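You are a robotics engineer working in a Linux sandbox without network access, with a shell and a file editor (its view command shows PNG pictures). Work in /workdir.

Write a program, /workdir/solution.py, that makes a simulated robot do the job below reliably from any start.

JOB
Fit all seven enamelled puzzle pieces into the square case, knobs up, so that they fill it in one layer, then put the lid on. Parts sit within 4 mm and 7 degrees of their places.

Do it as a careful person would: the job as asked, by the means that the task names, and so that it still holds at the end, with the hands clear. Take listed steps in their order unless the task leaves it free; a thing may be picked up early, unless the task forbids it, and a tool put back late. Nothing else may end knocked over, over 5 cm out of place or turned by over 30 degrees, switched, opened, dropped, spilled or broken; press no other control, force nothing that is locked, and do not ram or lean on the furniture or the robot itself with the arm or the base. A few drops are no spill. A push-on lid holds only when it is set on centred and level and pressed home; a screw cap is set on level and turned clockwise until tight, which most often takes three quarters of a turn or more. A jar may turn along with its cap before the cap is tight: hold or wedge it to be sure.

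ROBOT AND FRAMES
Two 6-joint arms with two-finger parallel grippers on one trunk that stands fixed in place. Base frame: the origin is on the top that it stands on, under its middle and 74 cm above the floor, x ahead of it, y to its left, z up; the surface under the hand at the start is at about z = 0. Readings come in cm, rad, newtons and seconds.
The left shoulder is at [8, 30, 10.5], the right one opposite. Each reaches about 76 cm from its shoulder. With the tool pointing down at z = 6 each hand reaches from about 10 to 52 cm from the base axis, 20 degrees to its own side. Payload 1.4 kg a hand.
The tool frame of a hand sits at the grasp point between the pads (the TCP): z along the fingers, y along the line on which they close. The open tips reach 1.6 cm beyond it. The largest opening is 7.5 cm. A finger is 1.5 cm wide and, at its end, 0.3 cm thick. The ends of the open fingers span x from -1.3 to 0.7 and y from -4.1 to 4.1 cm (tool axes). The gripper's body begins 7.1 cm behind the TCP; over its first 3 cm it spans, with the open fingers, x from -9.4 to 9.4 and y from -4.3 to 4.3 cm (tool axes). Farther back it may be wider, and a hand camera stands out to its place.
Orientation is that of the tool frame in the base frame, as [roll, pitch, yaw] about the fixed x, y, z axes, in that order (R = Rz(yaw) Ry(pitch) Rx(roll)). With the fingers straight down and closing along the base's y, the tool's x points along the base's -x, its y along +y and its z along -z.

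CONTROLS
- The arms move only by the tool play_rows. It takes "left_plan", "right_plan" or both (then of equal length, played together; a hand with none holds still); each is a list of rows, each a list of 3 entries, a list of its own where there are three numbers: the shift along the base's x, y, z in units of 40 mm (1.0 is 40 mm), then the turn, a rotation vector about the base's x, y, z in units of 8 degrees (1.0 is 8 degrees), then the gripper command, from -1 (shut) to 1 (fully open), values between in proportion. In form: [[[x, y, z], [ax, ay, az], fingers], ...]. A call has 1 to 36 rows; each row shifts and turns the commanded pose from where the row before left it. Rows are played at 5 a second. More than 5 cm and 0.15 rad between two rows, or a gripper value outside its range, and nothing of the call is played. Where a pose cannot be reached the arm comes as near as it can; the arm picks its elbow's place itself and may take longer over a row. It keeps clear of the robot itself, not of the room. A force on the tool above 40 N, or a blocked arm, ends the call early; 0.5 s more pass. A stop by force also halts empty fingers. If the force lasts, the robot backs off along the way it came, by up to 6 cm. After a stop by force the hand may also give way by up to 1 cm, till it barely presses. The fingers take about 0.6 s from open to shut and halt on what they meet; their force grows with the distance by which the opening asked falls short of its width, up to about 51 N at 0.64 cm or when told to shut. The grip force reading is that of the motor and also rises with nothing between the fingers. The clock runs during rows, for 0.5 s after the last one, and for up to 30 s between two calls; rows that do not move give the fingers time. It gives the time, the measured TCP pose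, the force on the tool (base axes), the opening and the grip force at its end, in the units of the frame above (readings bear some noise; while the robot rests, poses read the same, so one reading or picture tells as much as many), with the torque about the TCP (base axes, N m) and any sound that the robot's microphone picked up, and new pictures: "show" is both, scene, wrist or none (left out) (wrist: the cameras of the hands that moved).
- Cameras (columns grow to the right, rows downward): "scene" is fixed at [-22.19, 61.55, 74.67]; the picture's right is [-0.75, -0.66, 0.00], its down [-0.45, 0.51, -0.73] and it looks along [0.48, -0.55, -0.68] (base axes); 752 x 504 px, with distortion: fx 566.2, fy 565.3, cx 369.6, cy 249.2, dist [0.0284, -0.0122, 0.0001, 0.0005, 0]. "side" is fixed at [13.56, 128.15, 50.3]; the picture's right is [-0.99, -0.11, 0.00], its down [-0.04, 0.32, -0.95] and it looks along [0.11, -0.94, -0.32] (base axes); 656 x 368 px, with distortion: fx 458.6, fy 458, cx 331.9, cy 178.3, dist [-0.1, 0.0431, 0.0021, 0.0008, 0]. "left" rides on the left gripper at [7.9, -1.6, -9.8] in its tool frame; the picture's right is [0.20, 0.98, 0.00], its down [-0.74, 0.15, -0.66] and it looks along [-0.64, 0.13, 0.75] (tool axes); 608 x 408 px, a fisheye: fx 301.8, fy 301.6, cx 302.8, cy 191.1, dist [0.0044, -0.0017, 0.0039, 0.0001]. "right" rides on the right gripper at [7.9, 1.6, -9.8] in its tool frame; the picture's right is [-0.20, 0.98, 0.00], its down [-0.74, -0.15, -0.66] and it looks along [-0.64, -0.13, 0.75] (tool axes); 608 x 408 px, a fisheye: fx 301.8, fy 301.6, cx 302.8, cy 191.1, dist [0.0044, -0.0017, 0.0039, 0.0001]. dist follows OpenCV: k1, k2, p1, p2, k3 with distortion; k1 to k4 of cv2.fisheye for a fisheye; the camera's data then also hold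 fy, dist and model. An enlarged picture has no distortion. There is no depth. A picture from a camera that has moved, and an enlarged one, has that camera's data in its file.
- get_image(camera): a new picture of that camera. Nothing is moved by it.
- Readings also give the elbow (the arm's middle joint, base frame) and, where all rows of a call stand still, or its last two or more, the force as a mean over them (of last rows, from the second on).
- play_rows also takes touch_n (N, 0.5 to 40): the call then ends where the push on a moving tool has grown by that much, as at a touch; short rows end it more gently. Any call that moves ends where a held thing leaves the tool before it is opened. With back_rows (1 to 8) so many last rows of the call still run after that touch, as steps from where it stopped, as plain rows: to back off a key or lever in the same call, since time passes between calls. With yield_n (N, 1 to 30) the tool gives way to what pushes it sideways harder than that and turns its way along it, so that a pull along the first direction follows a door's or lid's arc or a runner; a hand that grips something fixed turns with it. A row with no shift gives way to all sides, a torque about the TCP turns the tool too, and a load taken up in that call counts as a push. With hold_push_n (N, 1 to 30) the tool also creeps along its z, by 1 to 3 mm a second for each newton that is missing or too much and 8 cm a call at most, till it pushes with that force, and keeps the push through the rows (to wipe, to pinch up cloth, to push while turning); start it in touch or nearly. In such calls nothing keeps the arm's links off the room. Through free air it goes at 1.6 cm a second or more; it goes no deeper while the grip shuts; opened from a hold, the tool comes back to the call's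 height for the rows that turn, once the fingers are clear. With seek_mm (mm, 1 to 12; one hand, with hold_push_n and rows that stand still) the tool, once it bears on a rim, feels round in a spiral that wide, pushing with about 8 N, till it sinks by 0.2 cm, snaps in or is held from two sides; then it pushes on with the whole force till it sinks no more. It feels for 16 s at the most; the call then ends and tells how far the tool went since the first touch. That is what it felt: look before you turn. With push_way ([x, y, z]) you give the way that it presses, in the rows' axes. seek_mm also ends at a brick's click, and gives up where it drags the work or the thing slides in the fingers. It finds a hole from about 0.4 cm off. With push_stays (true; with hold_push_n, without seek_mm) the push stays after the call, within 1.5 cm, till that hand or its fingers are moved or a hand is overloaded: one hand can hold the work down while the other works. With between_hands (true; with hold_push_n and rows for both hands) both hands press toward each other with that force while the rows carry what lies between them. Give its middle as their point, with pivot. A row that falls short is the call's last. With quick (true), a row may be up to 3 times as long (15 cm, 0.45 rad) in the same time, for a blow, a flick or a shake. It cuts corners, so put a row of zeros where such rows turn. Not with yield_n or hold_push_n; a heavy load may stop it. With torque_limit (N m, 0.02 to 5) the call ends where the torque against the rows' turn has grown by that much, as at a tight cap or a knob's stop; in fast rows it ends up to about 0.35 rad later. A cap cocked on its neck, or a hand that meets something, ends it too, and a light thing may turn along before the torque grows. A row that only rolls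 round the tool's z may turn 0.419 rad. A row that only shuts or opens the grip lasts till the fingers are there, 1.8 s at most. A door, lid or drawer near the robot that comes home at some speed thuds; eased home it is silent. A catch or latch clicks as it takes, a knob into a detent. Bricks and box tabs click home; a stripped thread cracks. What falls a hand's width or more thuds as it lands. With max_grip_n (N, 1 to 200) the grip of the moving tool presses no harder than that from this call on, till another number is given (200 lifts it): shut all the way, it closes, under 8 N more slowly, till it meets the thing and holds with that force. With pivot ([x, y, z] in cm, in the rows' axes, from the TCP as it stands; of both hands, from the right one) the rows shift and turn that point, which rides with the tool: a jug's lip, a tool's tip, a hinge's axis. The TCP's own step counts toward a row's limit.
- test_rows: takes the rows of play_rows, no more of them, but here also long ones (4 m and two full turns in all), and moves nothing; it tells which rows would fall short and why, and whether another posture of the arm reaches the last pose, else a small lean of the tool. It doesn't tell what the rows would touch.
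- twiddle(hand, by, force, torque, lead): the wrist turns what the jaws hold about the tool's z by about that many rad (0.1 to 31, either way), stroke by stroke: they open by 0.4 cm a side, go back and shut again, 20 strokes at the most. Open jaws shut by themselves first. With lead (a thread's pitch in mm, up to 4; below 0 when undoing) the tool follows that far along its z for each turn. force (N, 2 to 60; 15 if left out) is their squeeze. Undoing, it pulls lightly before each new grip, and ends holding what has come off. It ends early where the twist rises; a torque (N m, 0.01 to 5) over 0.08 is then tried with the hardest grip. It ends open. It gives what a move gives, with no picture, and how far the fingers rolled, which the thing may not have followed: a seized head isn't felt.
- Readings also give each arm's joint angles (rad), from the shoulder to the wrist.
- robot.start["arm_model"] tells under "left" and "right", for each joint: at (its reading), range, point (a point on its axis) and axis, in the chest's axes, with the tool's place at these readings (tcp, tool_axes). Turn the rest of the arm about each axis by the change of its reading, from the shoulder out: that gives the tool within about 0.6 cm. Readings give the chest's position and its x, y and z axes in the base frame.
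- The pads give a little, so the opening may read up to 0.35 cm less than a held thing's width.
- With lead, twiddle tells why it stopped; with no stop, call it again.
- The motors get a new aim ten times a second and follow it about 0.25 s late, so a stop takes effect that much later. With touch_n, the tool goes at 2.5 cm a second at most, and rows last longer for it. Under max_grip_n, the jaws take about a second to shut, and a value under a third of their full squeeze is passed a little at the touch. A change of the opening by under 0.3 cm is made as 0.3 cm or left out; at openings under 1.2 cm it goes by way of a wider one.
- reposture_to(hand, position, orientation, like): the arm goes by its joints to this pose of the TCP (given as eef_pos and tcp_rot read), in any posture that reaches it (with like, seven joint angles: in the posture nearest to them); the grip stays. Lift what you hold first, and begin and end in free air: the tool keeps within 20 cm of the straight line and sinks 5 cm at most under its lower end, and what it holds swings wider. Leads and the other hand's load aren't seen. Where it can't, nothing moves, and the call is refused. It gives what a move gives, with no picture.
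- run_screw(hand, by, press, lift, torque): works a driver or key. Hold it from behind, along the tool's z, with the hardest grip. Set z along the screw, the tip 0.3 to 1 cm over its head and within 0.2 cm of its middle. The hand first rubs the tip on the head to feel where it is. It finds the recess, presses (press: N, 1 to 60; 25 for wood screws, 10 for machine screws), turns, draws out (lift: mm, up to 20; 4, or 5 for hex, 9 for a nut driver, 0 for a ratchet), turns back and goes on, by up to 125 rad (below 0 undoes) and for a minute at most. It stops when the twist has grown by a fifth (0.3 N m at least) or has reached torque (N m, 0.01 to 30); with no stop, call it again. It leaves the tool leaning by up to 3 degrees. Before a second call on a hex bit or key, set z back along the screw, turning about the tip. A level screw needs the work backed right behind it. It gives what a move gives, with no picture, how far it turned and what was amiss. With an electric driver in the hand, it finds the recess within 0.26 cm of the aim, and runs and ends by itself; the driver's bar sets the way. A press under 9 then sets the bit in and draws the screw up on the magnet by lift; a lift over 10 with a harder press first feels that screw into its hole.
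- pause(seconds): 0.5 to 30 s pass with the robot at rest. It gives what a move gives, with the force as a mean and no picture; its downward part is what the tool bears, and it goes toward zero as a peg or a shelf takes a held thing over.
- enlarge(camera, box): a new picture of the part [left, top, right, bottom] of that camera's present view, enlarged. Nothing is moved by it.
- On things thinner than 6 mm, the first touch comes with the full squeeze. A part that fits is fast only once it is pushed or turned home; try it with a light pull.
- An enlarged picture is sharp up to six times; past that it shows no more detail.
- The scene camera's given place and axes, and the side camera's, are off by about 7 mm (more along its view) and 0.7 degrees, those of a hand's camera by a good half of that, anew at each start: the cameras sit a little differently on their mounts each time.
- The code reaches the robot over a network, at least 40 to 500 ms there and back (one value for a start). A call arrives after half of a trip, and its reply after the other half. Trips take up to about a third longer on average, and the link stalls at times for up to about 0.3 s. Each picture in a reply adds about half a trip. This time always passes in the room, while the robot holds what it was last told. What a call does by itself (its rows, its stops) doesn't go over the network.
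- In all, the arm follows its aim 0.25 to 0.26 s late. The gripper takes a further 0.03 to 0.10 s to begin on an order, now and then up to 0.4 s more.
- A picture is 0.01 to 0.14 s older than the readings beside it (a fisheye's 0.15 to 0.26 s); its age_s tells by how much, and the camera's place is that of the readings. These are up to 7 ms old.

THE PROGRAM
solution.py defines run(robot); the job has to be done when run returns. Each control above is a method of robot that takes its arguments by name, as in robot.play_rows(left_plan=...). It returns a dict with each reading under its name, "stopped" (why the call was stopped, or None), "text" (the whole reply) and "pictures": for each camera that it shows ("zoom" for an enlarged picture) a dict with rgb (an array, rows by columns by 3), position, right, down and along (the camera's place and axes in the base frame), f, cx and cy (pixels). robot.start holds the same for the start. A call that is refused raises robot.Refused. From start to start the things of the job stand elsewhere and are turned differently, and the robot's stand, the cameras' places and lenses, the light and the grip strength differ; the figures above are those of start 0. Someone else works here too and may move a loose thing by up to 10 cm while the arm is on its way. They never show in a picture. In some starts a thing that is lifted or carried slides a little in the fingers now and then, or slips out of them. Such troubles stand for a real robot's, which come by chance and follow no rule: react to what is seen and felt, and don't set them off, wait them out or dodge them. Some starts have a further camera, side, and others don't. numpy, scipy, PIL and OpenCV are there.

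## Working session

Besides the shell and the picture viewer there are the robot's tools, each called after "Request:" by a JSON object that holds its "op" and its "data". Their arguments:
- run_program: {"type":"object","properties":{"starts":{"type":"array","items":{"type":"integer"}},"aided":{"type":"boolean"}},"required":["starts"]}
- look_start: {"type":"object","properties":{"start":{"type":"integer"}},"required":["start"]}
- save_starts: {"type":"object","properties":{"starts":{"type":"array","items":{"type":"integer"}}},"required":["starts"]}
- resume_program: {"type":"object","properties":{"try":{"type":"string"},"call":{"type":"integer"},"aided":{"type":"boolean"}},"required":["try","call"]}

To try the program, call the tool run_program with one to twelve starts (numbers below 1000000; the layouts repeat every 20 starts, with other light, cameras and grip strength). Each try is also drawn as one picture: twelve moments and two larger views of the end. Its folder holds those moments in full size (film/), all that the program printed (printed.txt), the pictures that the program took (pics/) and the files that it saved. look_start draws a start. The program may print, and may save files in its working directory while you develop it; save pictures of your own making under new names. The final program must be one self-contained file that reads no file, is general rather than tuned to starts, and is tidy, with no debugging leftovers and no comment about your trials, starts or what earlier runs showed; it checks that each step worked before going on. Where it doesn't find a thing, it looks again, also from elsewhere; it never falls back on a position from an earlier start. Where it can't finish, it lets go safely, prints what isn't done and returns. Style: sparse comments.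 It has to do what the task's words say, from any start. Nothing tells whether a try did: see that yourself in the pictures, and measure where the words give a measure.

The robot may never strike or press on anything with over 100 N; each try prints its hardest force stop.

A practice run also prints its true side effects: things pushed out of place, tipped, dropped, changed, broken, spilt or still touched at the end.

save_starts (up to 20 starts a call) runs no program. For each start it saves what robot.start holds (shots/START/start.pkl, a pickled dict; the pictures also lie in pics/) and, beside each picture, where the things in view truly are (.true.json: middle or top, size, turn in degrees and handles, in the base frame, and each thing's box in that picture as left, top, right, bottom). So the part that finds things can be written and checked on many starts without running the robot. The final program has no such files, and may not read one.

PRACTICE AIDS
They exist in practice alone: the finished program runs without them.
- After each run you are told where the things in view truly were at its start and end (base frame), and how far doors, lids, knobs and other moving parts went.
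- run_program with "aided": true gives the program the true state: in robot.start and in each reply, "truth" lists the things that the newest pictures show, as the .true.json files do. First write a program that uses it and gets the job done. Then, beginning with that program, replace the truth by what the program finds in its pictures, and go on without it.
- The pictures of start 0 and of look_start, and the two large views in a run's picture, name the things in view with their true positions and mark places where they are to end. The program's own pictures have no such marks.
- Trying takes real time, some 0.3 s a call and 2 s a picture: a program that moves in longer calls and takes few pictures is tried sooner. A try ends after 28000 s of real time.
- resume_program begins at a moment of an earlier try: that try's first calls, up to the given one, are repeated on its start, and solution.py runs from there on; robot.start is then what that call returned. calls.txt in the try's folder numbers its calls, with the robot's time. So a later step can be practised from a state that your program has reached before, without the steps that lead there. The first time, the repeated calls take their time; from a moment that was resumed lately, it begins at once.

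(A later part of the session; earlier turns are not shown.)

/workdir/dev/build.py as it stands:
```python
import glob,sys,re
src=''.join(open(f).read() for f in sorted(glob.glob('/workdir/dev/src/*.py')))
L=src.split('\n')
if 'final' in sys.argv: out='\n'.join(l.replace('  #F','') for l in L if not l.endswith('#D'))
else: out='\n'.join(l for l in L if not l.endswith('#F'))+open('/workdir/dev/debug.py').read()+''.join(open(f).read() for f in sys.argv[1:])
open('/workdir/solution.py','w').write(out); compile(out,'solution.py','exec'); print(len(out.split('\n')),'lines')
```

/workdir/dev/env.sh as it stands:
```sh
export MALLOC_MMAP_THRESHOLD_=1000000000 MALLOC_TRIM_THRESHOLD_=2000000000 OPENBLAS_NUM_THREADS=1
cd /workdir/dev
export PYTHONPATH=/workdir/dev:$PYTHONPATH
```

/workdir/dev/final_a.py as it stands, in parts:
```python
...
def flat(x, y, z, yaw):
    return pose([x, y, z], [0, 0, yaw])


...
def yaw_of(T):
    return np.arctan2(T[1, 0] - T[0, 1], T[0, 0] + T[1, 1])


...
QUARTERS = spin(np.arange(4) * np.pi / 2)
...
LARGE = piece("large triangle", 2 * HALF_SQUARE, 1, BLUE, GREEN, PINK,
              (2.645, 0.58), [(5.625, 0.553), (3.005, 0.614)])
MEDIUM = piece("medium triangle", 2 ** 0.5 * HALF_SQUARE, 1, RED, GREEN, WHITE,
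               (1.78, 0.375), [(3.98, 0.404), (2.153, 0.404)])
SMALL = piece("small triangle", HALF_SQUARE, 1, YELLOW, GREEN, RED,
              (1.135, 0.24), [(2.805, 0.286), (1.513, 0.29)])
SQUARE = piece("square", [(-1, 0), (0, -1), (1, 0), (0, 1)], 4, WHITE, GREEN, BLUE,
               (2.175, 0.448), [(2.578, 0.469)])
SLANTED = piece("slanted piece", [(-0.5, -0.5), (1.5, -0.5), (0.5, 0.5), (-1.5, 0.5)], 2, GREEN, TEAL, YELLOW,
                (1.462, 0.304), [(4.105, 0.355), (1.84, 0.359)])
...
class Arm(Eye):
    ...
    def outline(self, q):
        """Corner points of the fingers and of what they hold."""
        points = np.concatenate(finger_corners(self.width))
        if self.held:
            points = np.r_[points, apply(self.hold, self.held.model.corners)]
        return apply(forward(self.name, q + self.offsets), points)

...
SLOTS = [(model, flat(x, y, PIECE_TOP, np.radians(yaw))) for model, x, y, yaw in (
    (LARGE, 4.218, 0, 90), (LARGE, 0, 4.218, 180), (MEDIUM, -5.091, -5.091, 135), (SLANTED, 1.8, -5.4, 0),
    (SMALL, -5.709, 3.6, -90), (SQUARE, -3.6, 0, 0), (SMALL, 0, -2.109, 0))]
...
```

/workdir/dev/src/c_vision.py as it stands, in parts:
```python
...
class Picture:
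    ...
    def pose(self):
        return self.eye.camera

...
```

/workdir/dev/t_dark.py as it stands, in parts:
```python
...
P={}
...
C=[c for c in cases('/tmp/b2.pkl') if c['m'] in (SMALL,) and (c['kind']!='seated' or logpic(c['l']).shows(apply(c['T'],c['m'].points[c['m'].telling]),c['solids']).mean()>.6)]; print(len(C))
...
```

Request:
{"op": "run_program", "data": {"starts": [308,309,310,311,312,313,314,315]}}

```text
start 308: the program ran to its end; ended at 591 s after 380 calls; force stops 0; side effects: none; picture: runs/040_start308/film.png
truly, at the start (base frame, cm): square case middle [36.4, 19.2, 1.4], turned 13.0 degrees; large triangle middle [39.5, 51.3, 2.6], turned 101.0 degrees; large triangle middle [23.3, 60.4, 2.3], turned -5.0 degrees; medium triangle middle [44.5, 34.2, 2.6], turned -3.0 degrees; square block middle [50.9, 58.3, 2.5], turned 115.0 degrees; slanted block middle [25.0, 37.1, 2.6], turned -89.0 degrees; small triangle middle [26.7, -12.5, 2.6], turned -163.0 degrees; small triangle middle [9.1, -12.2, 1.7], turned -147.0 degrees; enamelled lid middle [46.9, -13.6, 3.5], turned 153.0 degrees; puzzle board middle [36.4, 44.7, 0.5], turned -91.0 degrees; lid board middle [38.7, -13.0, 0.5], turned -87.0 degrees
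truly, at the end (base frame, cm): square case middle [36.4, 19.2, 1.4], turned 13.0 degrees; large triangle middle [40.0, 20.0, 2.6], turned 103.0 degrees; large triangle middle [35.6, 22.8, 2.6], turned -167.0 degrees; medium triangle middle [32.4, 12.8, 2.6], turned 148.0 degrees; square block middle [32.9, 18.5, 2.6], turned 103.0 degrees; slanted block middle [39.3, 14.3, 2.6], turned -168.0 degrees; small triangle middle [37.0, 17.5, 2.6], turned 11.0 degrees; small triangle middle [30.4, 21.6, 2.6], turned -77.0 degrees; enamelled lid middle [36.4, 19.2, 4.7], turned -167.0 degrees
Setback: the large triangle is not in the fingers.
Setback: the small triangle is not in the fingers.
Done: all pieces are in the case and the lid is on.

start 309: the program ran to its end; ended at 597 s after 340 calls; force stops 0; side effects: none; picture: runs/040_start309/film.png
truly, at the start (base frame, cm): square case middle [33.1, 18.7, 1.4], turned -92.0 degrees; large triangle middle [46.8, 43.2, 2.6], turned -176.0 degrees; large triangle middle [20.2, 60.4, 2.2], turned -29.0 degrees; medium triangle middle [44.9, 35.4, 2.6], turned 0.0 degrees; square block middle [36.7, 58.0, 2.6], turned -90.0 degrees; slanted block middle [25.3, 37.2, 2.6], turned -86.0 degrees; small triangle middle [31.7, -2.0, 2.6], turned 119.0 degrees; small triangle middle [10.4, -4.9, 1.7], turned -129.0 degrees; enamelled lid middle [45.2, -7.5, 3.5], turned -95.0 degrees; puzzle board middle [36.2, 45.4, 0.5], turned -88.0 degrees; lid board middle [37.6, -7.3, 0.5], turned -92.0 degrees
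truly, at the end (base frame, cm): square case middle [33.1, 18.7, 1.4], turned -92.0 degrees; large triangle middle [33.3, 22.3, 2.6], turned 178.0 degrees; large triangle middle [29.5, 18.7, 2.6], turned -92.0 degrees; medium triangle middle [38.4, 13.1, 2.6], turned -136.0 degrees; square block middle [33.0, 15.0, 2.6], turned -1.0 degrees; slanted block middle [38.6, 20.3, 2.6], turned -92.0 degrees; small triangle middle [29.3, 13.2, 2.6], turned -1.0 degrees; small triangle middle [35.0, 18.7, 2.6], turned 88.0 degrees; enamelled lid middle [33.1, 18.6, 4.7], turned -92.0 degrees
Done: all pieces are in the case and the lid is on.

start 310: the program ran to its end; ended at 562 s after 351 calls; force stops 0; side effects: none; picture: runs/040_start310/film.png
truly, at the start (base frame, cm): square case middle [36.6, -1.1, 1.4], turned -89.0 degrees; large triangle middle [36.9, 25.5, 2.6], turned 148.0 degrees; large triangle middle [18.6, 32.9, 2.1], turned 114.0 degrees; medium triangle middle [40.8, 13.1, 2.6], turned 175.0 degrees; square block middle [41.7, 39.8, 2.4], turned -143.0 degrees; slanted block middle [24.2, 17.3, 2.6], turned -88.0 degrees; small triangle middle [31.8, -21.2, 2.6], turned 96.0 degrees; small triangle middle [18.0, -38.1, 1.7], turned 84.0 degrees; enamelled lid middle [38.0, -38.0, 3.5], turned -21.0 degrees; puzzle board middle [35.5, 25.0, 0.5], turned -90.0 degrees; lid board middle [37.5, -27.9, 0.5], turned -83.0 degrees; large petal middle [35.3, 33.9, -33.8], turned 0.0 degrees
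truly, at the end (base frame, cm): square case middle [36.6, -1.1, 1.4], turned -89.0 degrees; large triangle middle [33.1, -1.2, 2.6], turned -89.0 degrees; large triangle middle [36.8, -4.7, 2.6], turned 0.0 degrees; medium triangle middle [42.1, 4.3, 2.6], turned -44.0 degrees; square block middle [40.3, -1.0, 2.6], turned 0.0 degrees; slanted block middle [34.8, 4.3, 2.6], turned -180.0 degrees; small triangle middle [42.2, -4.8, 2.6], turned 91.0 degrees; small triangle middle [36.7, 0.9, 2.6], turned -180.0 degrees; enamelled lid middle [36.6, -1.0, 4.7], turned 91.0 degrees
Done: all pieces are in the case and the lid is on.

start 311: the program ran to its end; ended at 622 s after 364 calls; force stops 0; side effects: none; picture: runs/040_start311/film.png
truly, at the start (base frame, cm): square case middle [43.1, -20.1, 1.4], turned 172.0 degrees; large triangle middle [35.1, 12.7, 2.6], turned 88.0 degrees; large triangle middle [20.8, 19.0, 2.5], turned -21.0 degrees; medium triangle middle [50.7, -0.5, 2.3], turned 94.0 degrees; square block middle [50.7, 14.6, 2.4], turned 0.0 degrees; slanted block middle [24.2, -2.7, 2.6], turned -88.0 degrees; small triangle middle [21.8, -39.7, 2.6], turned 176.0 degrees; small triangle middle [8.9, -55.3, 1.7], turned -123.0 degrees; enamelled lid middle [39.1, -42.4, 3.5], turned -170.0 degrees; lid board middle [34.7, -46.7, 0.5], turned -94.0 degrees; puzzle board middle [35.5, 5.0, 0.5], turned -90.0 degrees
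truly, at the end (base frame, cm): square case middle [43.1, -20.1, 1.4], turned 172.0 degrees; large triangle middle [42.7, -23.8, 2.6], turned -7.0 degrees; large triangle middle [39.6, -19.7, 2.6], turned -97.0 degrees; medium triangle middle [49.2, -15.4, 2.6], turned -52.0 degrees; square block middle [46.8, -20.6, 2.6], turned 173.0 degrees; slanted block middle [42.1, -14.6, 2.6], turned -8.0 degrees; small triangle middle [48.0, -24.4, 2.6], turned 83.0 degrees; small triangle middle [43.5, -18.4, 2.6], turned 173.0 degrees; enamelled lid middle [43.1, -20.1, 4.7], turned 173.0 degrees
Setback: the square is not in the fingers.
Done: all pieces are in the case and the lid is on.

start 312: the program ran to its end; ended at 486 s after 343 calls; force stops 0; side effects: none; picture: runs/040_start312/film.png
truly, at the start (base frame, cm): square case middle [30.1, -9.7, 1.4], turned -89.0 degrees; large triangle middle [36.7, 14.6, 2.6], turned 36.0 degrees; large triangle middle [19.3, 23.2, 2.4], turned -15.0 degrees; medium triangle middle [47.2, 0.8, 2.6], turned -88.0 degrees; square block middle [39.4, 28.4, 2.6], turned 35.0 degrees; slanted block middle [24.2, 7.3, 2.6], turned -88.0 degrees; small triangle middle [27.1, -36.8, 2.5], turned -43.0 degrees; small triangle middle [20.1, -51.8, 1.7], turned 65.0 degrees; enamelled lid middle [47.3, -32.8, 3.5], turned -78.0 degrees; lid board middle [42.5, -39.6, 0.5], turned -76.0 degrees; puzzle board middle [35.5, 15.0, 0.5], turned -90.0 degrees
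truly, at the end (base frame, cm): square case middle [30.1, -9.7, 1.4], turned -89.0 degrees; large triangle middle [26.4, -9.9, 2.6], turned -89.0 degrees; large triangle middle [29.9, -6.0, 2.6], turned -180.0 degrees; medium triangle middle [35.5, -15.1, 2.6], turned -134.0 degrees; square block middle [30.2, -13.4, 2.6], turned 1.0 degrees; slanted block middle [35.5, -7.8, 2.6], turned -89.0 degrees; small triangle middle [26.5, -15.2, 2.6], turned 1.0 degrees; small triangle middle [31.9, -9.7, 2.6], turned 91.0 degrees; enamelled lid middle [30.1, -9.7, 4.7], turned 1.0 degrees
Setback: the medium triangle is not seen where it lay.
Setback: the case is not seen where it stood.
Done: all pieces are in the case and the lid is on.

start 313: the program ran to its end; ended at 694 s after 398 calls; force stops 0; side effects: none; picture: runs/040_start313/film.png
truly, at the start (base frame, cm): square case middle [31.0, -6.3, 1.4], turned -3.0 degrees; large triangle middle [39.5, 19.5, 2.6], turned 38.0 degrees; large triangle middle [23.3, 30.3, 2.6], turned 62.0 degrees; medium triangle middle [46.9, 9.8, 2.6], turned 0.0 degrees; square block middle [39.6, 35.5, 2.3], turned -100.0 degrees; slanted block middle [27.3, 11.8, 2.6], turned -86.0 degrees; small triangle middle [28.6, -30.4, 2.6], turned -88.0 degrees; small triangle middle [25.3, -41.5, 2.5], turned -10.0 degrees; enamelled lid middle [42.0, -39.3, 3.5], turned 81.0 degrees; lid board middle [39.5, -36.0, 0.5], turned -88.0 degrees; puzzle board middle [38.3, 19.9, 0.5], turned -88.0 degrees; large petal middle [35.3, 37.5, -33.8], turned 0.0 degrees; large petal middle [45.3, 37.5, -33.8], turned 0.0 degrees
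truly, at the end (base frame, cm): square case middle [31.0, -6.3, 1.4], turned -3.0 degrees; large triangle middle [30.9, -9.9, 2.6], turned -2.0 degrees; large triangle middle [34.8, -6.4, 2.6], turned 87.0 degrees; medium triangle middle [25.9, -0.6, 2.6], turned 42.0 degrees; square block middle [31.3, -2.6, 2.6], turned -93.0 degrees; slanted block middle [25.6, -7.8, 2.6], turned 87.0 degrees; small triangle middle [35.1, -1.0, 2.6], turned 178.0 degrees; small triangle middle [29.3, -6.2, 2.6], turned -93.0 degrees; enamelled lid middle [31.1, -6.3, 4.7], turned 178.0 degrees
Setback: the small triangle is not seen where it lay.
Setback: the square is not seen where it lay.
Setback: the small triangle is not seen in its slot.
Done: all pieces are in the case and the lid is on.

start 314: the program ran to its end; ended at 454 s after 343 calls; force stops 0; side effects: none; picture: runs/040_start314/film.png
truly, at the start (base frame, cm): square case middle [23.2, -5.5, 1.4], turned -1.0 degrees; large triangle middle [39.8, 21.3, 2.6], turned -13.0 degrees; large triangle middle [18.5, 38.8, 2.0], turned 81.0 degrees; medium triangle middle [43.4, 8.8, 2.6], turned 91.0 degrees; square block middle [36.9, 32.8, 2.6], turned -11.0 degrees; slanted block middle [19.2, 12.3, 2.6], turned -88.0 degrees; small triangle middle [23.8, -30.0, 2.6], turned 63.0 degrees; small triangle middle [25.9, -42.3, 2.6], turned 95.0 degrees; enamelled lid middle [42.4, -27.5, 3.5], turned -86.0 degrees; lid board middle [32.9, -32.4, 0.5], turned -84.0 degrees; puzzle board middle [30.5, 20.0, 0.5], turned -90.0 degrees
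truly, at the end (base frame, cm): square case middle [23.2, -5.5, 1.4], turned -1.0 degrees; large triangle middle [19.5, -5.4, 2.6], turned -92.0 degrees; large triangle middle [23.0, -9.2, 2.6], turned -2.0 degrees; medium triangle middle [28.7, -0.1, 2.6], turned -47.0 degrees; square block middle [26.9, -5.6, 2.6], turned -92.0 degrees; slanted block middle [21.4, 0.1, 2.6], turned 178.0 degrees; small triangle middle [23.3, -3.6, 2.6], turned 179.0 degrees; small triangle middle [28.4, -9.4, 2.6], turned 89.0 degrees; enamelled lid middle [23.2, -5.4, 4.7], turned -92.0 degrees
Done: all pieces are in the case and the lid is on.

start 315: the program ran to its end; ended at 576 s after 377 calls; force stops 0; side effects: none; picture: runs/040_start315/film.png
truly, at the start (base frame, cm): square case middle [31.8, -20.8, 1.4], turned -89.0 degrees; large triangle middle [44.5, 8.9, 2.6], turned -173.0 degrees; large triangle middle [23.8, 21.6, 2.2], turned -61.0 degrees; medium triangle middle [41.8, -2.4, 2.6], turned -22.0 degrees; square block middle [45.2, 20.2, 2.3], turned -73.0 degrees; slanted block middle [24.2, -2.7, 2.6], turned -88.0 degrees; small triangle middle [9.9, -49.2, 1.7], turned -157.0 degrees; small triangle middle [26.7, -50.6, 2.6], turned -54.0 degrees; enamelled lid middle [49.8, -57.0, 3.3], turned -170.0 degrees; lid board middle [38.8, -50.9, 0.5], turned -84.0 degrees; puzzle board middle [35.5, 5.0, 0.5], turned -90.0 degrees
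truly, at the end (base frame, cm): square case middle [31.8, -20.8, 1.4], turned -89.0 degrees; large triangle middle [35.4, -20.7, 2.6], turned 90.0 degrees; large triangle middle [31.9, -24.4, 2.6], turned 1.0 degrees; medium triangle middle [26.3, -15.4, 2.6], turned 46.0 degrees; square block middle [31.8, -17.2, 2.6], turned 0.0 degrees; slanted block middle [26.3, -22.6, 2.6], turned -89.0 degrees; small triangle middle [29.9, -20.9, 2.6], turned -89.0 degrees; small triangle middle [35.4, -15.2, 2.6], turned -180.0 degrees; enamelled lid middle [31.7, -20.8, 4.7], turned 0.0 degrees
Setback: the large triangle is not seen where it lay.
Done: all pieces are in the case and the lid is on.
```

View /workdir/runs/040_start313/film.png

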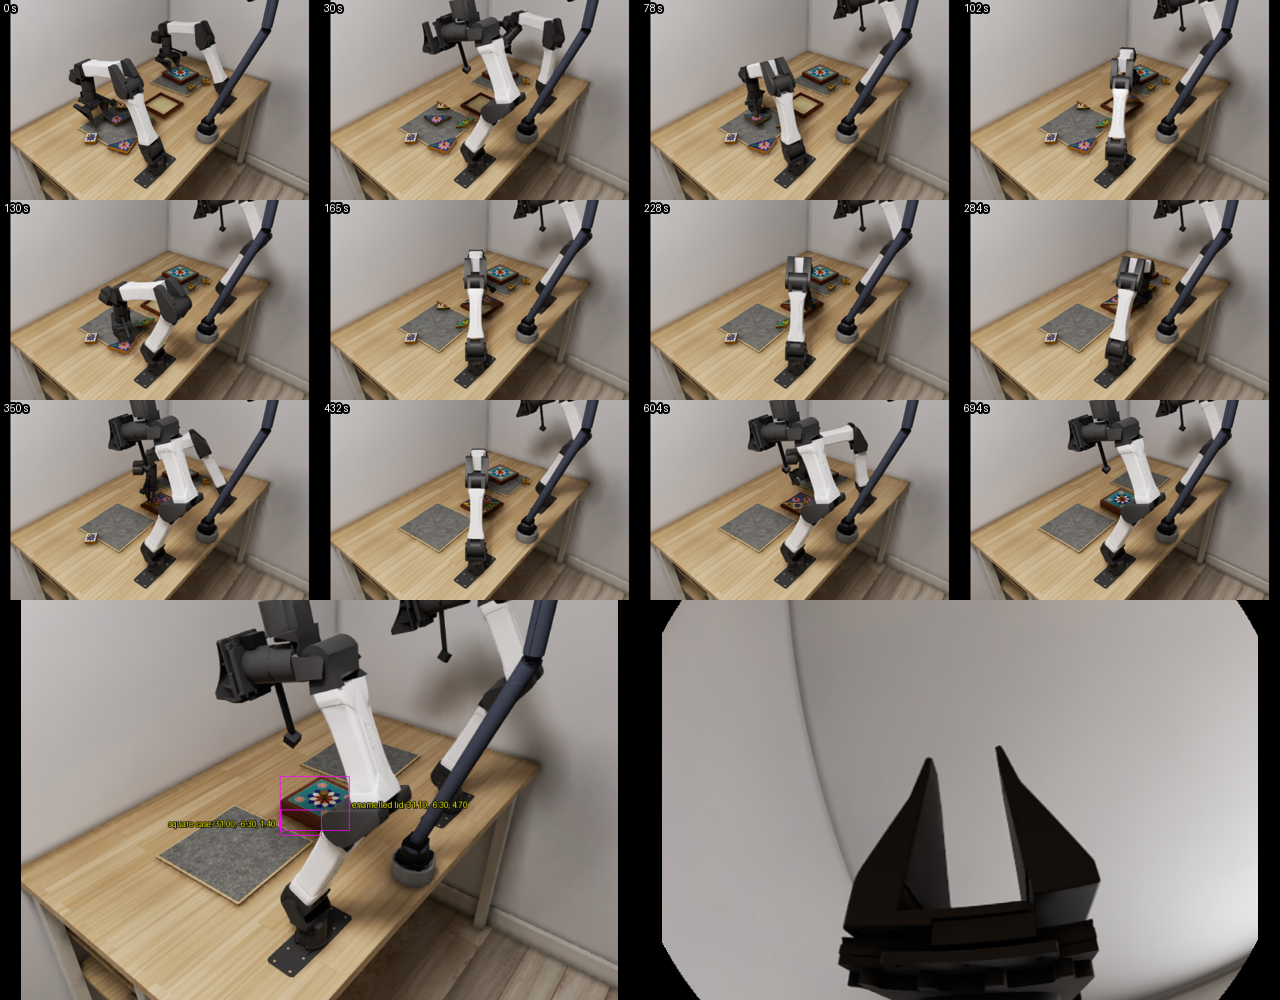

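```bash
cd /workdir/runs/040_start313; ls . film; ls pics | wc -l; du -sh /workdir/runs; df -h /workdir | tail -1; head -5 calls.txt | cut -c1-200; grep -l "truly" * 2>/dev/null
```

```text
.:
calls.txt
film
film.png
pics
printed.txt
solution.py

film:
00_0s.png
01_30s.png
02_78s.png
03_102s.png
04_130s.png
05_165s.png
06_228s.png
07_284s.png
08_350s.png
09_432s.png
10_604s.png
11_694s.png
234
10G	/workdir/runs
/dev/vda        252G   13G   69G  16% /
1 3.8 s play_rows
2 8.2 s play_rows
3 8.5 s get_image
4 9.4 s enlarge
5 11.2 s enlarge
```

```bash
cd /workdir/dev; . ./env.sh; cat > chk.py <<'EOF'
from lib import *
ORDER=[LARGE,LARGE,MEDIUM,SQUARE,SLANTED,SMALL,SMALL]
def mid(m): return np.r_[(m.outline.min(0)+m.outline.max(0))/2,0]
for line in sys.stdin:
    if not line.strip(): continue
    v=np.array(line.split(),float); s=int(v[0]); P=[flat(x,y,0,np.radians(a)) for x,y,a in v[1:].reshape(-1,3)]; C=inv(P[0])
    def err(m,T,S):
        p=S@pose(mid(m)); per=360/m.symmetry
        return norm((T-p)[:2,3])*10, abs((np.degrees(yaw_of(inv(p)@T))+per/2)%per-per/2)
    E=min(([min((err(m,C@T,Q@S) for mm,S in SLOTS if mm is m),key=lambda e:e[0]) for m,T in zip(ORDER,P[1:8])] for Q in QUARTERS),key=lambda E:sum(e[0] for e in E))
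    L=C@P[8]; E=np.array(E); print(s,'pieces max %.1f mm %.0f deg; lid %.1f mm %.0f deg'%(*E.max(0),10*norm(L[:2,3]),abs((np.degrees(yaw_of(L))+45)%90-45)))
EOF
python chk.py <<'EOF'
308 36.4 19.2 13 40 20 103 35.6 22.8 -167 32.4 12.8 148 32.9 18.5 103 39.3 14.3 -168 37 17.5 11 30.4 21.6 -77 36.4 19.2 -167
309 33.1 18.7 -92 33.3 22.3 178 29.5 18.7 -92 38.4 13.1 -136 33 15 -1 38.6 20.3 -92 29.3 13.2 -1 35 18.7 88 33.1 18.6 -92
310 36.6 -1.1 -89 33.1 -1.2 -89 36.8 -4.7 0 42.1 4.3 -44 40.3 -1 0 34.8 4.3 -180 42.2 -4.8 91 36.7 .9 -180 36.6 -1 91
311 43.1 -20.1 172 42.7 -23.8 -7 39.6 -19.7 -97 49.2 -15.4 -52 46.8 -20.6 173 42.1 -14.6 -8 48 -24.4 83 43.5 -18.4 173 43.1 -20.1 173
312 30.1 -9.7 -89 26.4 -9.9 -89 29.9 -6 -180 35.5 -15.1 -134 30.2 -13.4 1 35.5 -7.8 -89 26.5 -15.2 1 31.9 -9.7 91 30.1 -9.7 1
313 31 -6.3 -3 30.9 -9.9 -2 34.8 -6.4 87 25.9 -.6 42 31.3 -2.6 -93 25.6 -7.8 87 35.1 -1 178 29.3 -6.2 -93 31.1 -6.3 178
314 23.2 -5.5 -1 19.5 -5.4 -92 23 -9.2 -2 28.7 -.1 -47 26.9 -5.6 -92 21.4 .1 178 23.3 -3.6 179 28.4 -9.4 89 23.2 -5.4 -92
315 31.8 -20.8 -89 35.4 -20.7 90 31.9 -24.4 1 26.3 -15.4 46 31.8 -17.2 0 26.3 -22.6 -89 29.9 -20.9 -89 35.4 -15.2 -180 31.7 -20.8 0
EOF
```

```text
308 pieces max 2.0 mm 2 deg; lid 0.0 mm 0 deg
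309 pieces max 2.2 mm 1 deg; lid 1.0 mm 0 deg
310 pieces max 2.3 mm 1 deg; lid 1.0 mm 0 deg
311 pieces max 1.8 mm 1 deg; lid 0.0 mm 1 deg
312 pieces max 1.6 mm 1 deg; lid 0.0 mm 0 deg
313 pieces max 2.4 mm 1 deg; lid 1.0 mm 1 deg
314 pieces max 2.5 mm 1 deg; lid 1.0 mm 1 deg
315 pieces max 1.6 mm 1 deg; lid 1.0 mm 1 deg
```

Request:
{"op": "run_program", "data": {"starts": [316,317,318,319,320,321,322,323,324,325,326,327]}}

```text
start 316: the program ran to its end; ended at 490 s after 332 calls; force stops 0; side effects: none; picture: runs/041_start316/film.png
truly, at the start (base frame, cm): square case middle [30.7, -11.0, 1.4], turned -92.0 degrees; large triangle middle [38.9, 13.2, 2.6], turned -122.0 degrees; large triangle middle [15.3, 13.1, 1.7], turned 75.0 degrees; medium triangle middle [47.7, 1.6, 2.6], turned -177.0 degrees; square block middle [50.9, 18.8, 2.6], turned -178.0 degrees; slanted block middle [28.6, 5.9, 2.6], turned -86.0 degrees; small triangle middle [25.9, -33.0, 2.6], turned 147.0 degrees; small triangle middle [23.4, -50.4, 2.5], turned 174.0 degrees; enamelled lid middle [50.9, -46.4, 3.4], turned 33.0 degrees; lid board middle [39.3, -39.5, 0.5], turned -97.0 degrees; puzzle board middle [39.6, 13.9, 0.5], turned -88.0 degrees
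truly, at the end (base frame, cm): square case middle [30.7, -11.0, 1.4], turned -92.0 degrees; large triangle middle [30.9, -7.3, 2.6], turned 179.0 degrees; large triangle middle [34.4, -11.2, 2.6], turned 88.0 degrees; medium triangle middle [25.3, -16.3, 2.6], turned 133.0 degrees; square block middle [27.1, -11.0, 2.6], turned 88.0 degrees; slanted block middle [32.5, -16.4, 2.6], turned -2.0 degrees; small triangle middle [30.8, -12.8, 2.6], turned -1.0 degrees; small triangle middle [25.4, -7.3, 2.6], turned -92.0 degrees; enamelled lid middle [30.7, -11.0, 4.7], turned 89.0 degrees
Done: all pieces are in the case and the lid is on.

start 317: the program ran to its end; ended at 469 s after 343 calls; force stops 0; side effects: none; picture: runs/041_start317/film.png
truly, at the start (base frame, cm): square case middle [33.5, -10.5, 1.4], turned -90.0 degrees; large triangle middle [37.4, 15.3, 2.6], turned 27.0 degrees; large triangle middle [32.0, 33.6, 2.3], turned -103.0 degrees; medium triangle middle [42.7, 4.4, 2.6], turned -11.0 degrees; square block middle [50.4, 29.1, 2.3], turned -98.0 degrees; slanted block middle [27.9, 4.9, 2.6], turned -8.0 degrees; small triangle middle [28.0, -30.9, 2.6], turned 23.0 degrees; small triangle middle [24.4, -50.1, 2.4], turned 43.0 degrees; enamelled lid middle [44.3, -30.8, 3.5], turned 83.0 degrees; lid board middle [39.3, -37.0, 0.5], turned -99.0 degrees; puzzle board middle [36.3, 15.9, 0.5], turned -99.0 degrees
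truly, at the end (base frame, cm): square case middle [33.5, -10.5, 1.4], turned -90.0 degrees; large triangle middle [33.5, -6.9, 2.6], turned 179.0 degrees; large triangle middle [37.2, -10.4, 2.6], turned 90.0 degrees; medium triangle middle [28.0, -15.9, 2.6], turned 135.0 degrees; square block middle [29.8, -10.5, 2.6], turned -179.0 degrees; slanted block middle [35.2, -16.0, 2.6], turned 0.0 degrees; small triangle middle [28.0, -6.7, 2.6], turned -90.0 degrees; small triangle middle [33.4, -12.5, 2.6], turned 0.0 degrees; enamelled lid middle [33.5, -10.5, 4.7], turned 0.0 degrees
Setback: the lid is not in the fingers.
Done: all pieces are in the case and the lid is on.

start 318: the program ran to its end; ended at 497 s after 370 calls; force stops 0; side effects: none; picture: runs/041_start318/film.png
truly, at the start (base frame, cm): square case middle [33.5, -10.5, 1.4], turned -90.0 degrees; large triangle middle [36.7, 14.6, 2.6], turned 36.0 degrees; large triangle middle [25.7, 28.6, 2.6], turned -18.0 degrees; medium triangle middle [41.6, 2.1, 2.6], turned -2.0 degrees; square block middle [51.2, 25.8, 2.3], turned -23.0 degrees; slanted block middle [24.2, 7.3, 2.6], turned -88.0 degrees; small triangle middle [26.7, -30.9, 2.6], turned 10.0 degrees; small triangle middle [28.2, -41.2, 2.6], turned -31.0 degrees; enamelled lid middle [47.4, -31.6, 3.5], turned 158.0 degrees; lid board middle [36.8, -37.1, 0.5], turned -85.0 degrees; puzzle board middle [35.5, 15.0, 0.5], turned -90.0 degrees
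truly, at the end (base frame, cm): square case middle [33.5, -10.5, 1.4], turned -90.0 degrees; large triangle middle [29.8, -10.4, 2.6], turned -90.0 degrees; large triangle middle [33.4, -6.8, 2.6], turned 180.0 degrees; medium triangle middle [38.8, -15.9, 2.6], turned -135.0 degrees; square block middle [33.4, -14.1, 2.6], turned 0.0 degrees; slanted block middle [39.0, -8.6, 2.6], turned -90.0 degrees; small triangle middle [29.8, -15.8, 2.6], turned 0.0 degrees; small triangle middle [35.4, -10.4, 2.6], turned 90.0 degrees; enamelled lid middle [33.5, -10.5, 4.7], turned 180.0 degrees
Setback: the small triangle is not seen where it lay.
Done: all pieces are in the case and the lid is on.

start 319: the program ran to its end; ended at 753 s after 472 calls; force stops 0; side effects: none; picture: runs/041_start319/film.png
truly, at the start (base frame, cm): square case middle [25.8, -5.5, 1.4], turned 167.0 degrees; large triangle middle [38.0, 20.4, 2.6], turned 40.0 degrees; large triangle middle [27.0, 36.7, 2.2], turned -153.0 degrees; medium triangle middle [45.4, 5.9, 2.2], turned -142.0 degrees; square block middle [49.6, 24.9, 2.6], turned -3.0 degrees; slanted block middle [25.9, 12.3, 2.6], turned -84.0 degrees; small triangle middle [31.2, -35.1, 2.6], turned -85.0 degrees; small triangle middle [26.2, -43.6, 2.6], turned 113.0 degrees; enamelled lid middle [49.8, -40.0, 3.5], turned 110.0 degrees; lid board middle [37.4, -33.7, 0.5], turned -97.0 degrees; puzzle board middle [36.7, 20.8, 0.5], turned -86.0 degrees
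truly, at the end (base frame, cm): square case middle [25.8, -5.5, 1.4], turned 167.0 degrees; large triangle middle [22.2, -4.5, 2.6], turned -103.0 degrees; large triangle middle [26.5, -1.9, 2.6], turned 167.0 degrees; medium triangle middle [29.7, -12.0, 2.6], turned -147.0 degrees; square block middle [24.9, -9.1, 2.6], turned -13.0 degrees; slanted block middle [31.5, -4.8, 2.6], turned -103.0 degrees; small triangle middle [27.6, -5.9, 2.6], turned 77.0 degrees; small triangle middle [20.9, -10.1, 2.6], turned -13.0 degrees; enamelled lid middle [25.7, -5.5, 4.7], turned 167.0 degrees
Setback: the medium triangle is not in the fingers.
Setback: the small triangle does not go into its slot.
Setback: the small triangle does not go into its slot.
Setback: the small triangle does not go into its slot.
Setback: the small triangle does not go into its slot.
Setback: the lid is not in the fingers.
Done: all pieces are in the case and the lid is on.

start 320: the program ran to its end; ended at 495 s after 350 calls; force stops 0; side effects: none; picture: runs/041_start320/film.png
truly, at the start (base frame, cm): square case middle [38.4, -1.8, 1.4], turned 90.0 degrees; large triangle middle [36.7, 24.6, 2.6], turned 36.0 degrees; large triangle middle [24.4, 39.8, 2.5], turned 153.0 degrees; medium triangle middle [51.9, 20.9, 2.1], turned -106.0 degrees; square block middle [47.1, 40.2, 2.3], turned 138.0 degrees; slanted block middle [24.2, 17.3, 2.6], turned -88.0 degrees; small triangle middle [25.7, -41.3, 2.6], turned -140.0 degrees; small triangle middle [32.0, -23.9, 2.6], turned -58.0 degrees; enamelled lid middle [47.3, -27.3, 3.5], turned -19.0 degrees; puzzle board middle [35.5, 25.0, 0.5], turned -90.0 degrees; lid board middle [34.4, -27.4,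 0.5], turned -89.0 degrees
truly, at the end (base frame, cm): square case middle [38.4, -1.8, 1.4], turned 90.0 degrees; large triangle middle [38.5, -5.5, 2.6], turned 0.0 degrees; large triangle middle [34.7, -1.8, 2.6], turned -89.0 degrees; medium triangle middle [43.8, 3.7, 2.6], turned -45.0 degrees; square block middle [42.0, -1.7, 2.6], turned 90.0 degrees; slanted block middle [36.6, 3.7, 2.6], turned -179.0 degrees; small triangle middle [43.9, -5.5, 2.6], turned 91.0 degrees; small triangle middle [38.3, 0.2, 2.6], turned -180.0 degrees; enamelled lid middle [38.4, -1.7, 4.7], turned 1.0 degrees
Done: all pieces are in the case and the lid is on.

start 321: the program ran to its end; ended at 586 s after 379 calls; force stops 0; side effects: none; picture: runs/041_start321/film.png
truly, at the start (base frame, cm): square case middle [31.5, -0.8, 1.4], turned -98.0 degrees; large triangle middle [38.1, 25.1, 2.6], turned 32.0 degrees; large triangle middle [21.5, 34.7, 2.3], turned 86.0 degrees; medium triangle middle [50.2, 10.7, 2.5], turned 164.0 degrees; square block middle [50.1, 30.8, 2.6], turned -7.0 degrees; slanted block middle [32.1, 13.7, 2.6], turned -6.0 degrees; small triangle middle [32.8, -21.9, 2.6], turned 23.0 degrees; small triangle middle [31.0, -32.1, 2.6], turned 124.0 degrees; enamelled lid middle [49.1, -21.5, 3.5], turned -173.0 degrees; puzzle board middle [36.8, 25.6, 0.5], turned -94.0 degrees; lid board middle [35.5, -26.0, 0.5], turned -90.0 degrees
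truly, at the end (base frame, cm): square case middle [31.5, -0.8, 1.4], turned -98.0 degrees; large triangle middle [31.9, 2.9, 2.6], turned 172.0 degrees; large triangle middle [35.2, -1.4, 2.6], turned 82.0 degrees; medium triangle middle [25.5, -5.5, 2.6], turned 127.0 degrees; square block middle [28.0, -0.5, 2.6], turned -98.0 degrees; slanted block middle [32.5, -6.5, 2.6], turned -7.0 degrees; small triangle middle [26.8, 3.4, 2.6], turned -98.0 degrees; small triangle middle [31.4, -2.8, 2.6], turned -8.0 degrees; enamelled lid middle [31.6, -0.7, 4.7], turned -98.0 degrees
Setback: the large triangle is not in the fingers.
Done: all pieces are in the case and the lid is on.

start 322: the program ran to its end; ended at 467 s after 345 calls; force stops 0; side effects: none; picture: runs/041_start322/film.png
truly, at the start (base frame, cm): square case middle [30.1, -9.6, 1.4], turned -88.0 degrees; large triangle middle [36.7, 14.6, 2.6], turned 36.0 degrees; large triangle middle [24.8, 27.8, 2.6], turned -6.0 degrees; medium triangle middle [43.7, 4.6, 2.6], turned -2.0 degrees; square block middle [49.5, 30.2, 2.3], turned -35.0 degrees; slanted block middle [24.2, 7.3, 2.6], turned -88.0 degrees; small triangle middle [24.4, -30.1, 2.6], turned 28.0 degrees; small triangle middle [13.0, -40.5, 1.7], turned -64.0 degrees; enamelled lid middle [44.8, -40.5, 3.5], turned 152.0 degrees; lid board middle [38.0, -34.2, 0.5], turned -92.0 degrees; puzzle board middle [35.5, 15.0, 0.5], turned -90.0 degrees
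truly, at the end (base frame, cm): square case middle [30.1, -9.6, 1.4], turned -88.0 degrees; large triangle middle [33.7, -9.6, 2.6], turned 92.0 degrees; large triangle middle [30.2, -13.3, 2.6], turned 2.0 degrees; medium triangle middle [24.5, -4.5, 2.6], turned 47.0 degrees; square block middle [30.0, -6.2, 2.6], turned -88.0 degrees; slanted block middle [24.7, -11.7, 2.6], turned -87.0 degrees; small triangle middle [33.5, -3.9, 2.6], turned -177.0 degrees; small triangle middle [28.3, -9.8, 2.6], turned -88.0 degrees; enamelled lid middle [30.1, -9.6, 4.7], turned -178.0 degrees
Setback: the large triangle is not seen where it lay.
Done: all pieces are in the case and the lid is on.

start 323: the program ran to its end; ended at 478 s after 357 calls; force stops 0; side effects: none; picture: runs/041_start323/film.png
truly, at the start (base frame, cm): square case middle [32.1, -1.8, 1.4], turned -88.0 degrees; large triangle middle [37.8, 24.5, 2.6], turned 38.0 degrees; large triangle middle [27.4, 40.8, 2.3], turned 151.0 degrees; medium triangle middle [45.1, 14.8, 2.6], turned 0.0 degrees; square block middle [46.2, 35.6, 2.6], turned -134.0 degrees; slanted block middle [25.5, 16.7, 2.6], turned -86.0 degrees; small triangle middle [22.4, -22.0, 2.6], turned 77.0 degrees; small triangle middle [23.2, -39.9, 2.6], turned -163.0 degrees; enamelled lid middle [41.3, -32.2, 3.5], turned 7.0 degrees; puzzle board middle [36.5, 24.9, 0.5], turned -88.0 degrees; lid board middle [33.1, -27.5, 0.5], turned -83.0 degrees
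truly, at the end (base frame, cm): square case middle [32.1, -1.8, 1.4], turned -88.0 degrees; large triangle middle [32.1, -5.5, 2.6], turned 3.0 degrees; large triangle middle [35.7, -1.5, 2.6], turned 92.0 degrees; medium triangle middle [26.4, 3.4, 2.6], turned 47.0 degrees; square block middle [31.9, 1.9, 2.6], turned -177.0 degrees; slanted block middle [26.8, -3.8, 2.6], turned -87.0 degrees; small triangle middle [30.2, -1.8, 2.6], turned -87.0 degrees; small triangle middle [35.5, 3.9, 2.6], turned -177.0 degrees; enamelled lid middle [32.1, -1.8, 4.7], turned 3.0 degrees
Setback: the large triangle is not seen where it lay.
Setback: the small triangle is not in the fingers.
Setback: the square is not in the fingers.
Done: all pieces are in the case and the lid is on.

start 324: the program ran to its end; ended at 725 s after 381 calls; force stops 0; side effects: none; picture: runs/041_start324/film.png
truly, at the start (base frame, cm): square case middle [29.8, -21.1, 1.4], turned -94.0 degrees; large triangle middle [36.5, 5.1, 2.6], turned 39.0 degrees; large triangle middle [29.0, 19.1, 2.6], turned 21.0 degrees; medium triangle middle [44.0, -4.5, 2.6], turned 1.0 degrees; square block middle [50.2, 16.3, 2.3], turned 151.0 degrees; slanted block middle [24.4, -2.9, 2.6], turned -85.0 degrees; small triangle middle [6.7, -51.2, 1.7], turned -157.0 degrees; small triangle middle [25.4, -61.3, 2.6], turned -140.0 degrees; enamelled lid middle [46.5, -57.4, 3.3], turned -86.0 degrees; lid board middle [36.7, -49.6, 0.5], turned -92.0 degrees; puzzle board middle [35.2, 5.4, 0.5], turned -87.0 degrees; red gift box inner wall middle [30.6, -24.5, -20.2], turned to -0.0 degrees (shut 90.0, open 0.0); large petal middle [35.3, 31.1, -33.8], turned 0.0 degrees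; large petal middle [45.3, 31.1, -33.8], turned 0.0 degrees
truly, at the end (base frame, cm): square case middle [29.8, -21.1, 1.4], turned -94.0 degrees; large triangle middle [29.7, -24.7, 2.6], turned -4.0 degrees; large triangle middle [33.5, -21.2, 2.6], turned 86.0 degrees; medium triangle middle [24.7, -15.2, 2.6], turned 41.0 degrees; square block middle [30.1, -17.3, 2.6], turned -4.0 degrees; slanted block middle [24.3, -22.6, 2.6], turned -94.0 degrees; small triangle middle [33.9, -15.8, 2.6], turned 177.0 degrees; small triangle middle [28.0, -20.9, 2.6], turned -93.0 degrees; enamelled lid middle [29.8, -21.0, 4.7], turned -3.0 degrees
truly, parts that move: red gift box inner wall turns from 90 (shut) to 0 (open) degrees: -0 at the start, -0 to -0 on the way, -0 at the end
Setback: the large triangle is not seen where it lay.
Done: all pieces are in the case and the lid is on.

start 325: the program ran to its end; ended at 608 s after 402 calls; force stops 0; side effects: none; picture: runs/041_start325/film.png
truly, at the start (base frame, cm): square case middle [43.3, 9.6, 1.4], turned -96.0 degrees; large triangle middle [37.6, 35.3, 2.6], turned 39.0 degrees; large triangle middle [23.0, 52.3, 1.7], turned -107.0 degrees; medium triangle middle [45.1, 25.7, 2.6], turned 1.0 degrees; square block middle [50.7, 44.4, 2.4], turned 80.0 degrees; slanted block middle [25.5, 27.2, 2.6], turned -85.0 degrees; small triangle middle [22.3, -14.1, 2.0], turned 162.0 degrees; small triangle middle [28.3, -31.2, 2.0], turned 86.0 degrees; enamelled lid middle [44.6, -10.8, 3.5], turned 180.0 degrees; puzzle board middle [36.3, 35.6, 0.5], turned -87.0 degrees; lid board middle [38.1, -15.7, 0.5], turned -92.0 degrees
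truly, at the end (base frame, cm): square case middle [43.3, 9.6, 1.4], turned -96.0 degrees; large triangle middle [43.6, 13.1, 2.6], turned 174.0 degrees; large triangle middle [39.6, 9.9, 2.6], turned -96.0 degrees; medium triangle middle [48.0, 3.6, 2.6], turned -141.0 degrees; square block middle [42.9, 5.9, 2.6], turned 174.0 degrees; slanted block middle [48.8, 10.7, 2.6], turned -97.0 degrees; small triangle middle [45.2, 9.1, 2.6], turned 84.0 degrees; small triangle middle [39.1, 4.5, 2.6], turned -6.0 degrees; enamelled lid middle [43.3, 9.6, 4.7], turned 84.0 degrees
Setback: the large triangle is not seen where it lay.
Setback: the large triangle is not in the fingers.
Setback: the small triangle is not seen where it lay.
Setback: the right arm was stopped: out of reach.
Done: all pieces are in the case and the lid is on.

start 326: the program ran to its end; ended at 678 s after 426 calls; force stops 0; side effects: none; picture: runs/041_start326/film.png
truly, at the start (base frame, cm): square case middle [36.8, 4.6, 1.4], turned -165.0 degrees; large triangle middle [42.9, 30.3, 2.6], turned -13.0 degrees; large triangle middle [22.6, 42.1, 2.6], turned 104.0 degrees; medium triangle middle [39.5, 20.4, 2.6], turned -1.0 degrees; square block middle [43.9, 45.6, 2.3], turned 115.0 degrees; slanted block middle [34.1, 45.2, 2.5], turned 77.0 degrees; small triangle middle [24.7, -17.2, 2.6], turned -98.0 degrees; small triangle middle [21.0, -33.7, 2.6], turned 24.0 degrees; enamelled lid middle [43.2, -28.1, 3.5], turned -103.0 degrees; lid board middle [34.5, -24.6, 0.5], turned -98.0 degrees; puzzle board middle [35.7, 30.5, 0.5], turned -91.0 degrees
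truly, at the end (base frame, cm): square case middle [36.8, 4.6, 1.4], turned -165.0 degrees; large triangle middle [40.3, 5.5, 2.6], turned 104.0 degrees; large triangle middle [35.9, 8.0, 2.6], turned -166.0 degrees; medium triangle middle [33.0, -2.1, 2.6], turned 150.0 degrees; square block middle [33.3, 3.6, 2.6], turned -166.0 degrees; slanted block middle [39.8, -0.3, 2.6], turned 14.0 degrees; small triangle middle [30.7, 6.8, 2.6], turned -75.0 degrees; small triangle middle [37.3, 2.9, 2.6], turned 15.0 degrees; enamelled lid middle [36.8, 4.6, 4.7], turned -75.0 degrees
Setback: the small triangle is not seen where it lay.
Setback: the small triangle is not seen in its slot.
Setback: the small triangle is not seen where it lay.
Done: all pieces are in the case and the lid is on.

start 327: the program ran to its end; ended at 525 s after 345 calls; force stops 0; side effects: none; picture: runs/041_start327/film.png
truly, at the start (base frame, cm): square case middle [27.8, 20.3, 1.4], turned -95.0 degrees; large triangle middle [26.7, 44.6, 2.6], turned 36.0 degrees; large triangle middle [11.8, 60.8, 2.3], turned -159.0 degrees; medium triangle middle [33.7, 34.6, 2.6], turned -2.0 degrees; square block middle [40.7, 54.5, 2.3], turned 10.0 degrees; slanted block middle [14.2, 37.3, 2.6], turned -88.0 degrees; small triangle middle [20.3, -14.7, 2.6], turned 48.0 degrees; small triangle middle [0.4, -13.5, 1.7], turned 140.0 degrees; enamelled lid middle [36.9, -10.9, 3.5], turned -81.0 degrees; puzzle board middle [25.5, 45.0, 0.5], turned -90.0 degrees; lid board middle [29.6, -11.7, 0.5], turned -81.0 degrees
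truly, at the end (base frame, cm): square case middle [27.8, 20.3, 1.4], turned -95.0 degrees; large triangle middle [27.6, 16.6, 2.6], turned -5.0 degrees; large triangle middle [24.1, 20.4, 2.6], turned -94.0 degrees; medium triangle middle [33.7, 25.1, 2.6], turned -49.0 degrees; square block middle [31.4, 19.9, 2.6], turned -94.0 degrees; slanted block middle [26.5, 25.6, 2.6], turned -4.0 degrees; small triangle middle [32.9, 16.3, 2.6], turned 86.0 degrees; small triangle middle [28.0, 21.9, 2.6], turned 176.0 degrees; enamelled lid middle [27.7, 20.3, 4.7], turned 175.0 degrees
Setback: the large triangle is not seen where it lay.
Done: all pieces are in the case and the lid is on.
```

```bash
cd /workdir/dev; . ./env.sh; python chk.py <<'EOF'
316 30.7 -11 -92 30.9 -7.3 179 34.4 -11.2 88 25.3 -16.3 133 27.1 -11 88 32.5 -16.4 -2 30.8 -12.8 -1 25.4 -7.3 -92 30.7 -11 89
317 33.5 -10.5 -90 33.5 -6.9 179 37.2 -10.4 90 28 -15.9 135 29.8 -10.5 -179 35.2 -16 0 28 -6.7 -90 33.4 -12.5 0 33.5 -10.5 0
318 33.5 -10.5 -90 29.8 -10.4 -90 33.4 -6.8 180 38.8 -15.9 -135 33.4 -14.1 0 39 -8.6 -90 29.8 -15.8 0 35.4 -10.4 90 33.5 -10.5 180
319 25.8 -5.5 167 22.2 -4.5 -103 26.5 -1.9 167 29.7 -12 -147 24.9 -9.1 -13 31.5 -4.8 -103 27.6 -5.9 77 20.9 -10.1 -13 25.7 -5.5 167
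320 38.4 -1.8 90 38.5 -5.5 0 34.7 -1.8 -89 43.8 3.7 -45 42 -1.7 90 36.6 3.7 -179 43.9 -5.5 91 38.3 .2 -180 38.4 -1.7 1
321 31.5 -.8 -98 31.9 2.9 172 35.2 -1.4 82 25.5 -5.5 127 28 -.5 -98 32.5 -6.5 -7 26.8 3.4 -98 31.4 -2.8 -8 31.6 -.7 -98
322 30.1 -9.6 -88 33.7 -9.6 92 30.2 -13.3 2 24.5 -4.5 47 30 -6.2 -88 24.7 -11.7 -87 33.5 -3.9 -177 28.3 -9.8 -88 30.1 -9.6 -178
323 32.1 -1.8 -88 32.1 -5.5 3 35.7 -1.5 92 26.4 3.4 47 31.9 1.9 -177 26.8 -3.8 -87 30.2 -1.8 -87 35.5 3.9 -177 32.1 -1.8 3
324 29.8 -21.1 -94 29.7 -24.7 -4 33.5 -21.2 86 24.7 -15.2 41 30.1 -17.3 -4 24.3 -22.6 -94 33.9 -15.8 177 28 -20.9 -93 29.8 -21 -3
325 43.3 9.6 -96 43.6 13.1 174 39.6 9.9 -96 48 3.6 -141 42.9 5.9 174 48.8 10.7 -97 45.2 9.1 84 39.1 4.5 -6 43.3 9.6 84
326 36.8 4.6 -165 40.3 5.5 104 35.9 8 -166 33 -2.1 150 33.3 3.6 -166 39.8 -.3 14 30.7 6.8 -75 37.3 2.9 15 36.8 4.6 -75
327 27.8 20.3 -95 27.6 16.6 -5 24.1 20.4 -94 33.7 25.1 -49 31.4 19.9 -94 26.5 25.6 -4 32.9 16.3 86 28 21.9 176 27.7 20.3 175
EOF
```

```text
316 pieces max 2.0 mm 1 deg; lid 0.0 mm 1 deg
317 pieces max 2.2 mm 1 deg; lid 0.0 mm 0 deg
318 pieces max 1.5 mm 0 deg; lid 0.0 mm 0 deg
319 pieces max 2.2 mm 1 deg; lid 1.0 mm 0 deg
320 pieces max 2.1 mm 1 deg; lid 1.0 mm 1 deg
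321 pieces max 2.6 mm 1 deg; lid 1.4 mm 0 deg
322 pieces max 2.0 mm 1 deg; lid 0.0 mm 0 deg
323 pieces max 1.7 mm 1 deg; lid 0.0 mm 1 deg
324 pieces max 2.1 mm 1 deg; lid 1.0 mm 1 deg
325 pieces max 3.3 mm 1 deg; lid 0.0 mm 0 deg
326 pieces max 2.0 mm 1 deg; lid 0.0 mm 0 deg
327 pieces max 2.4 mm 1 deg; lid 1.0 mm 0 deg
```

```bash
cd /workdir/dev; . ./env.sh; python build.py
```

```text
1850 lines
```

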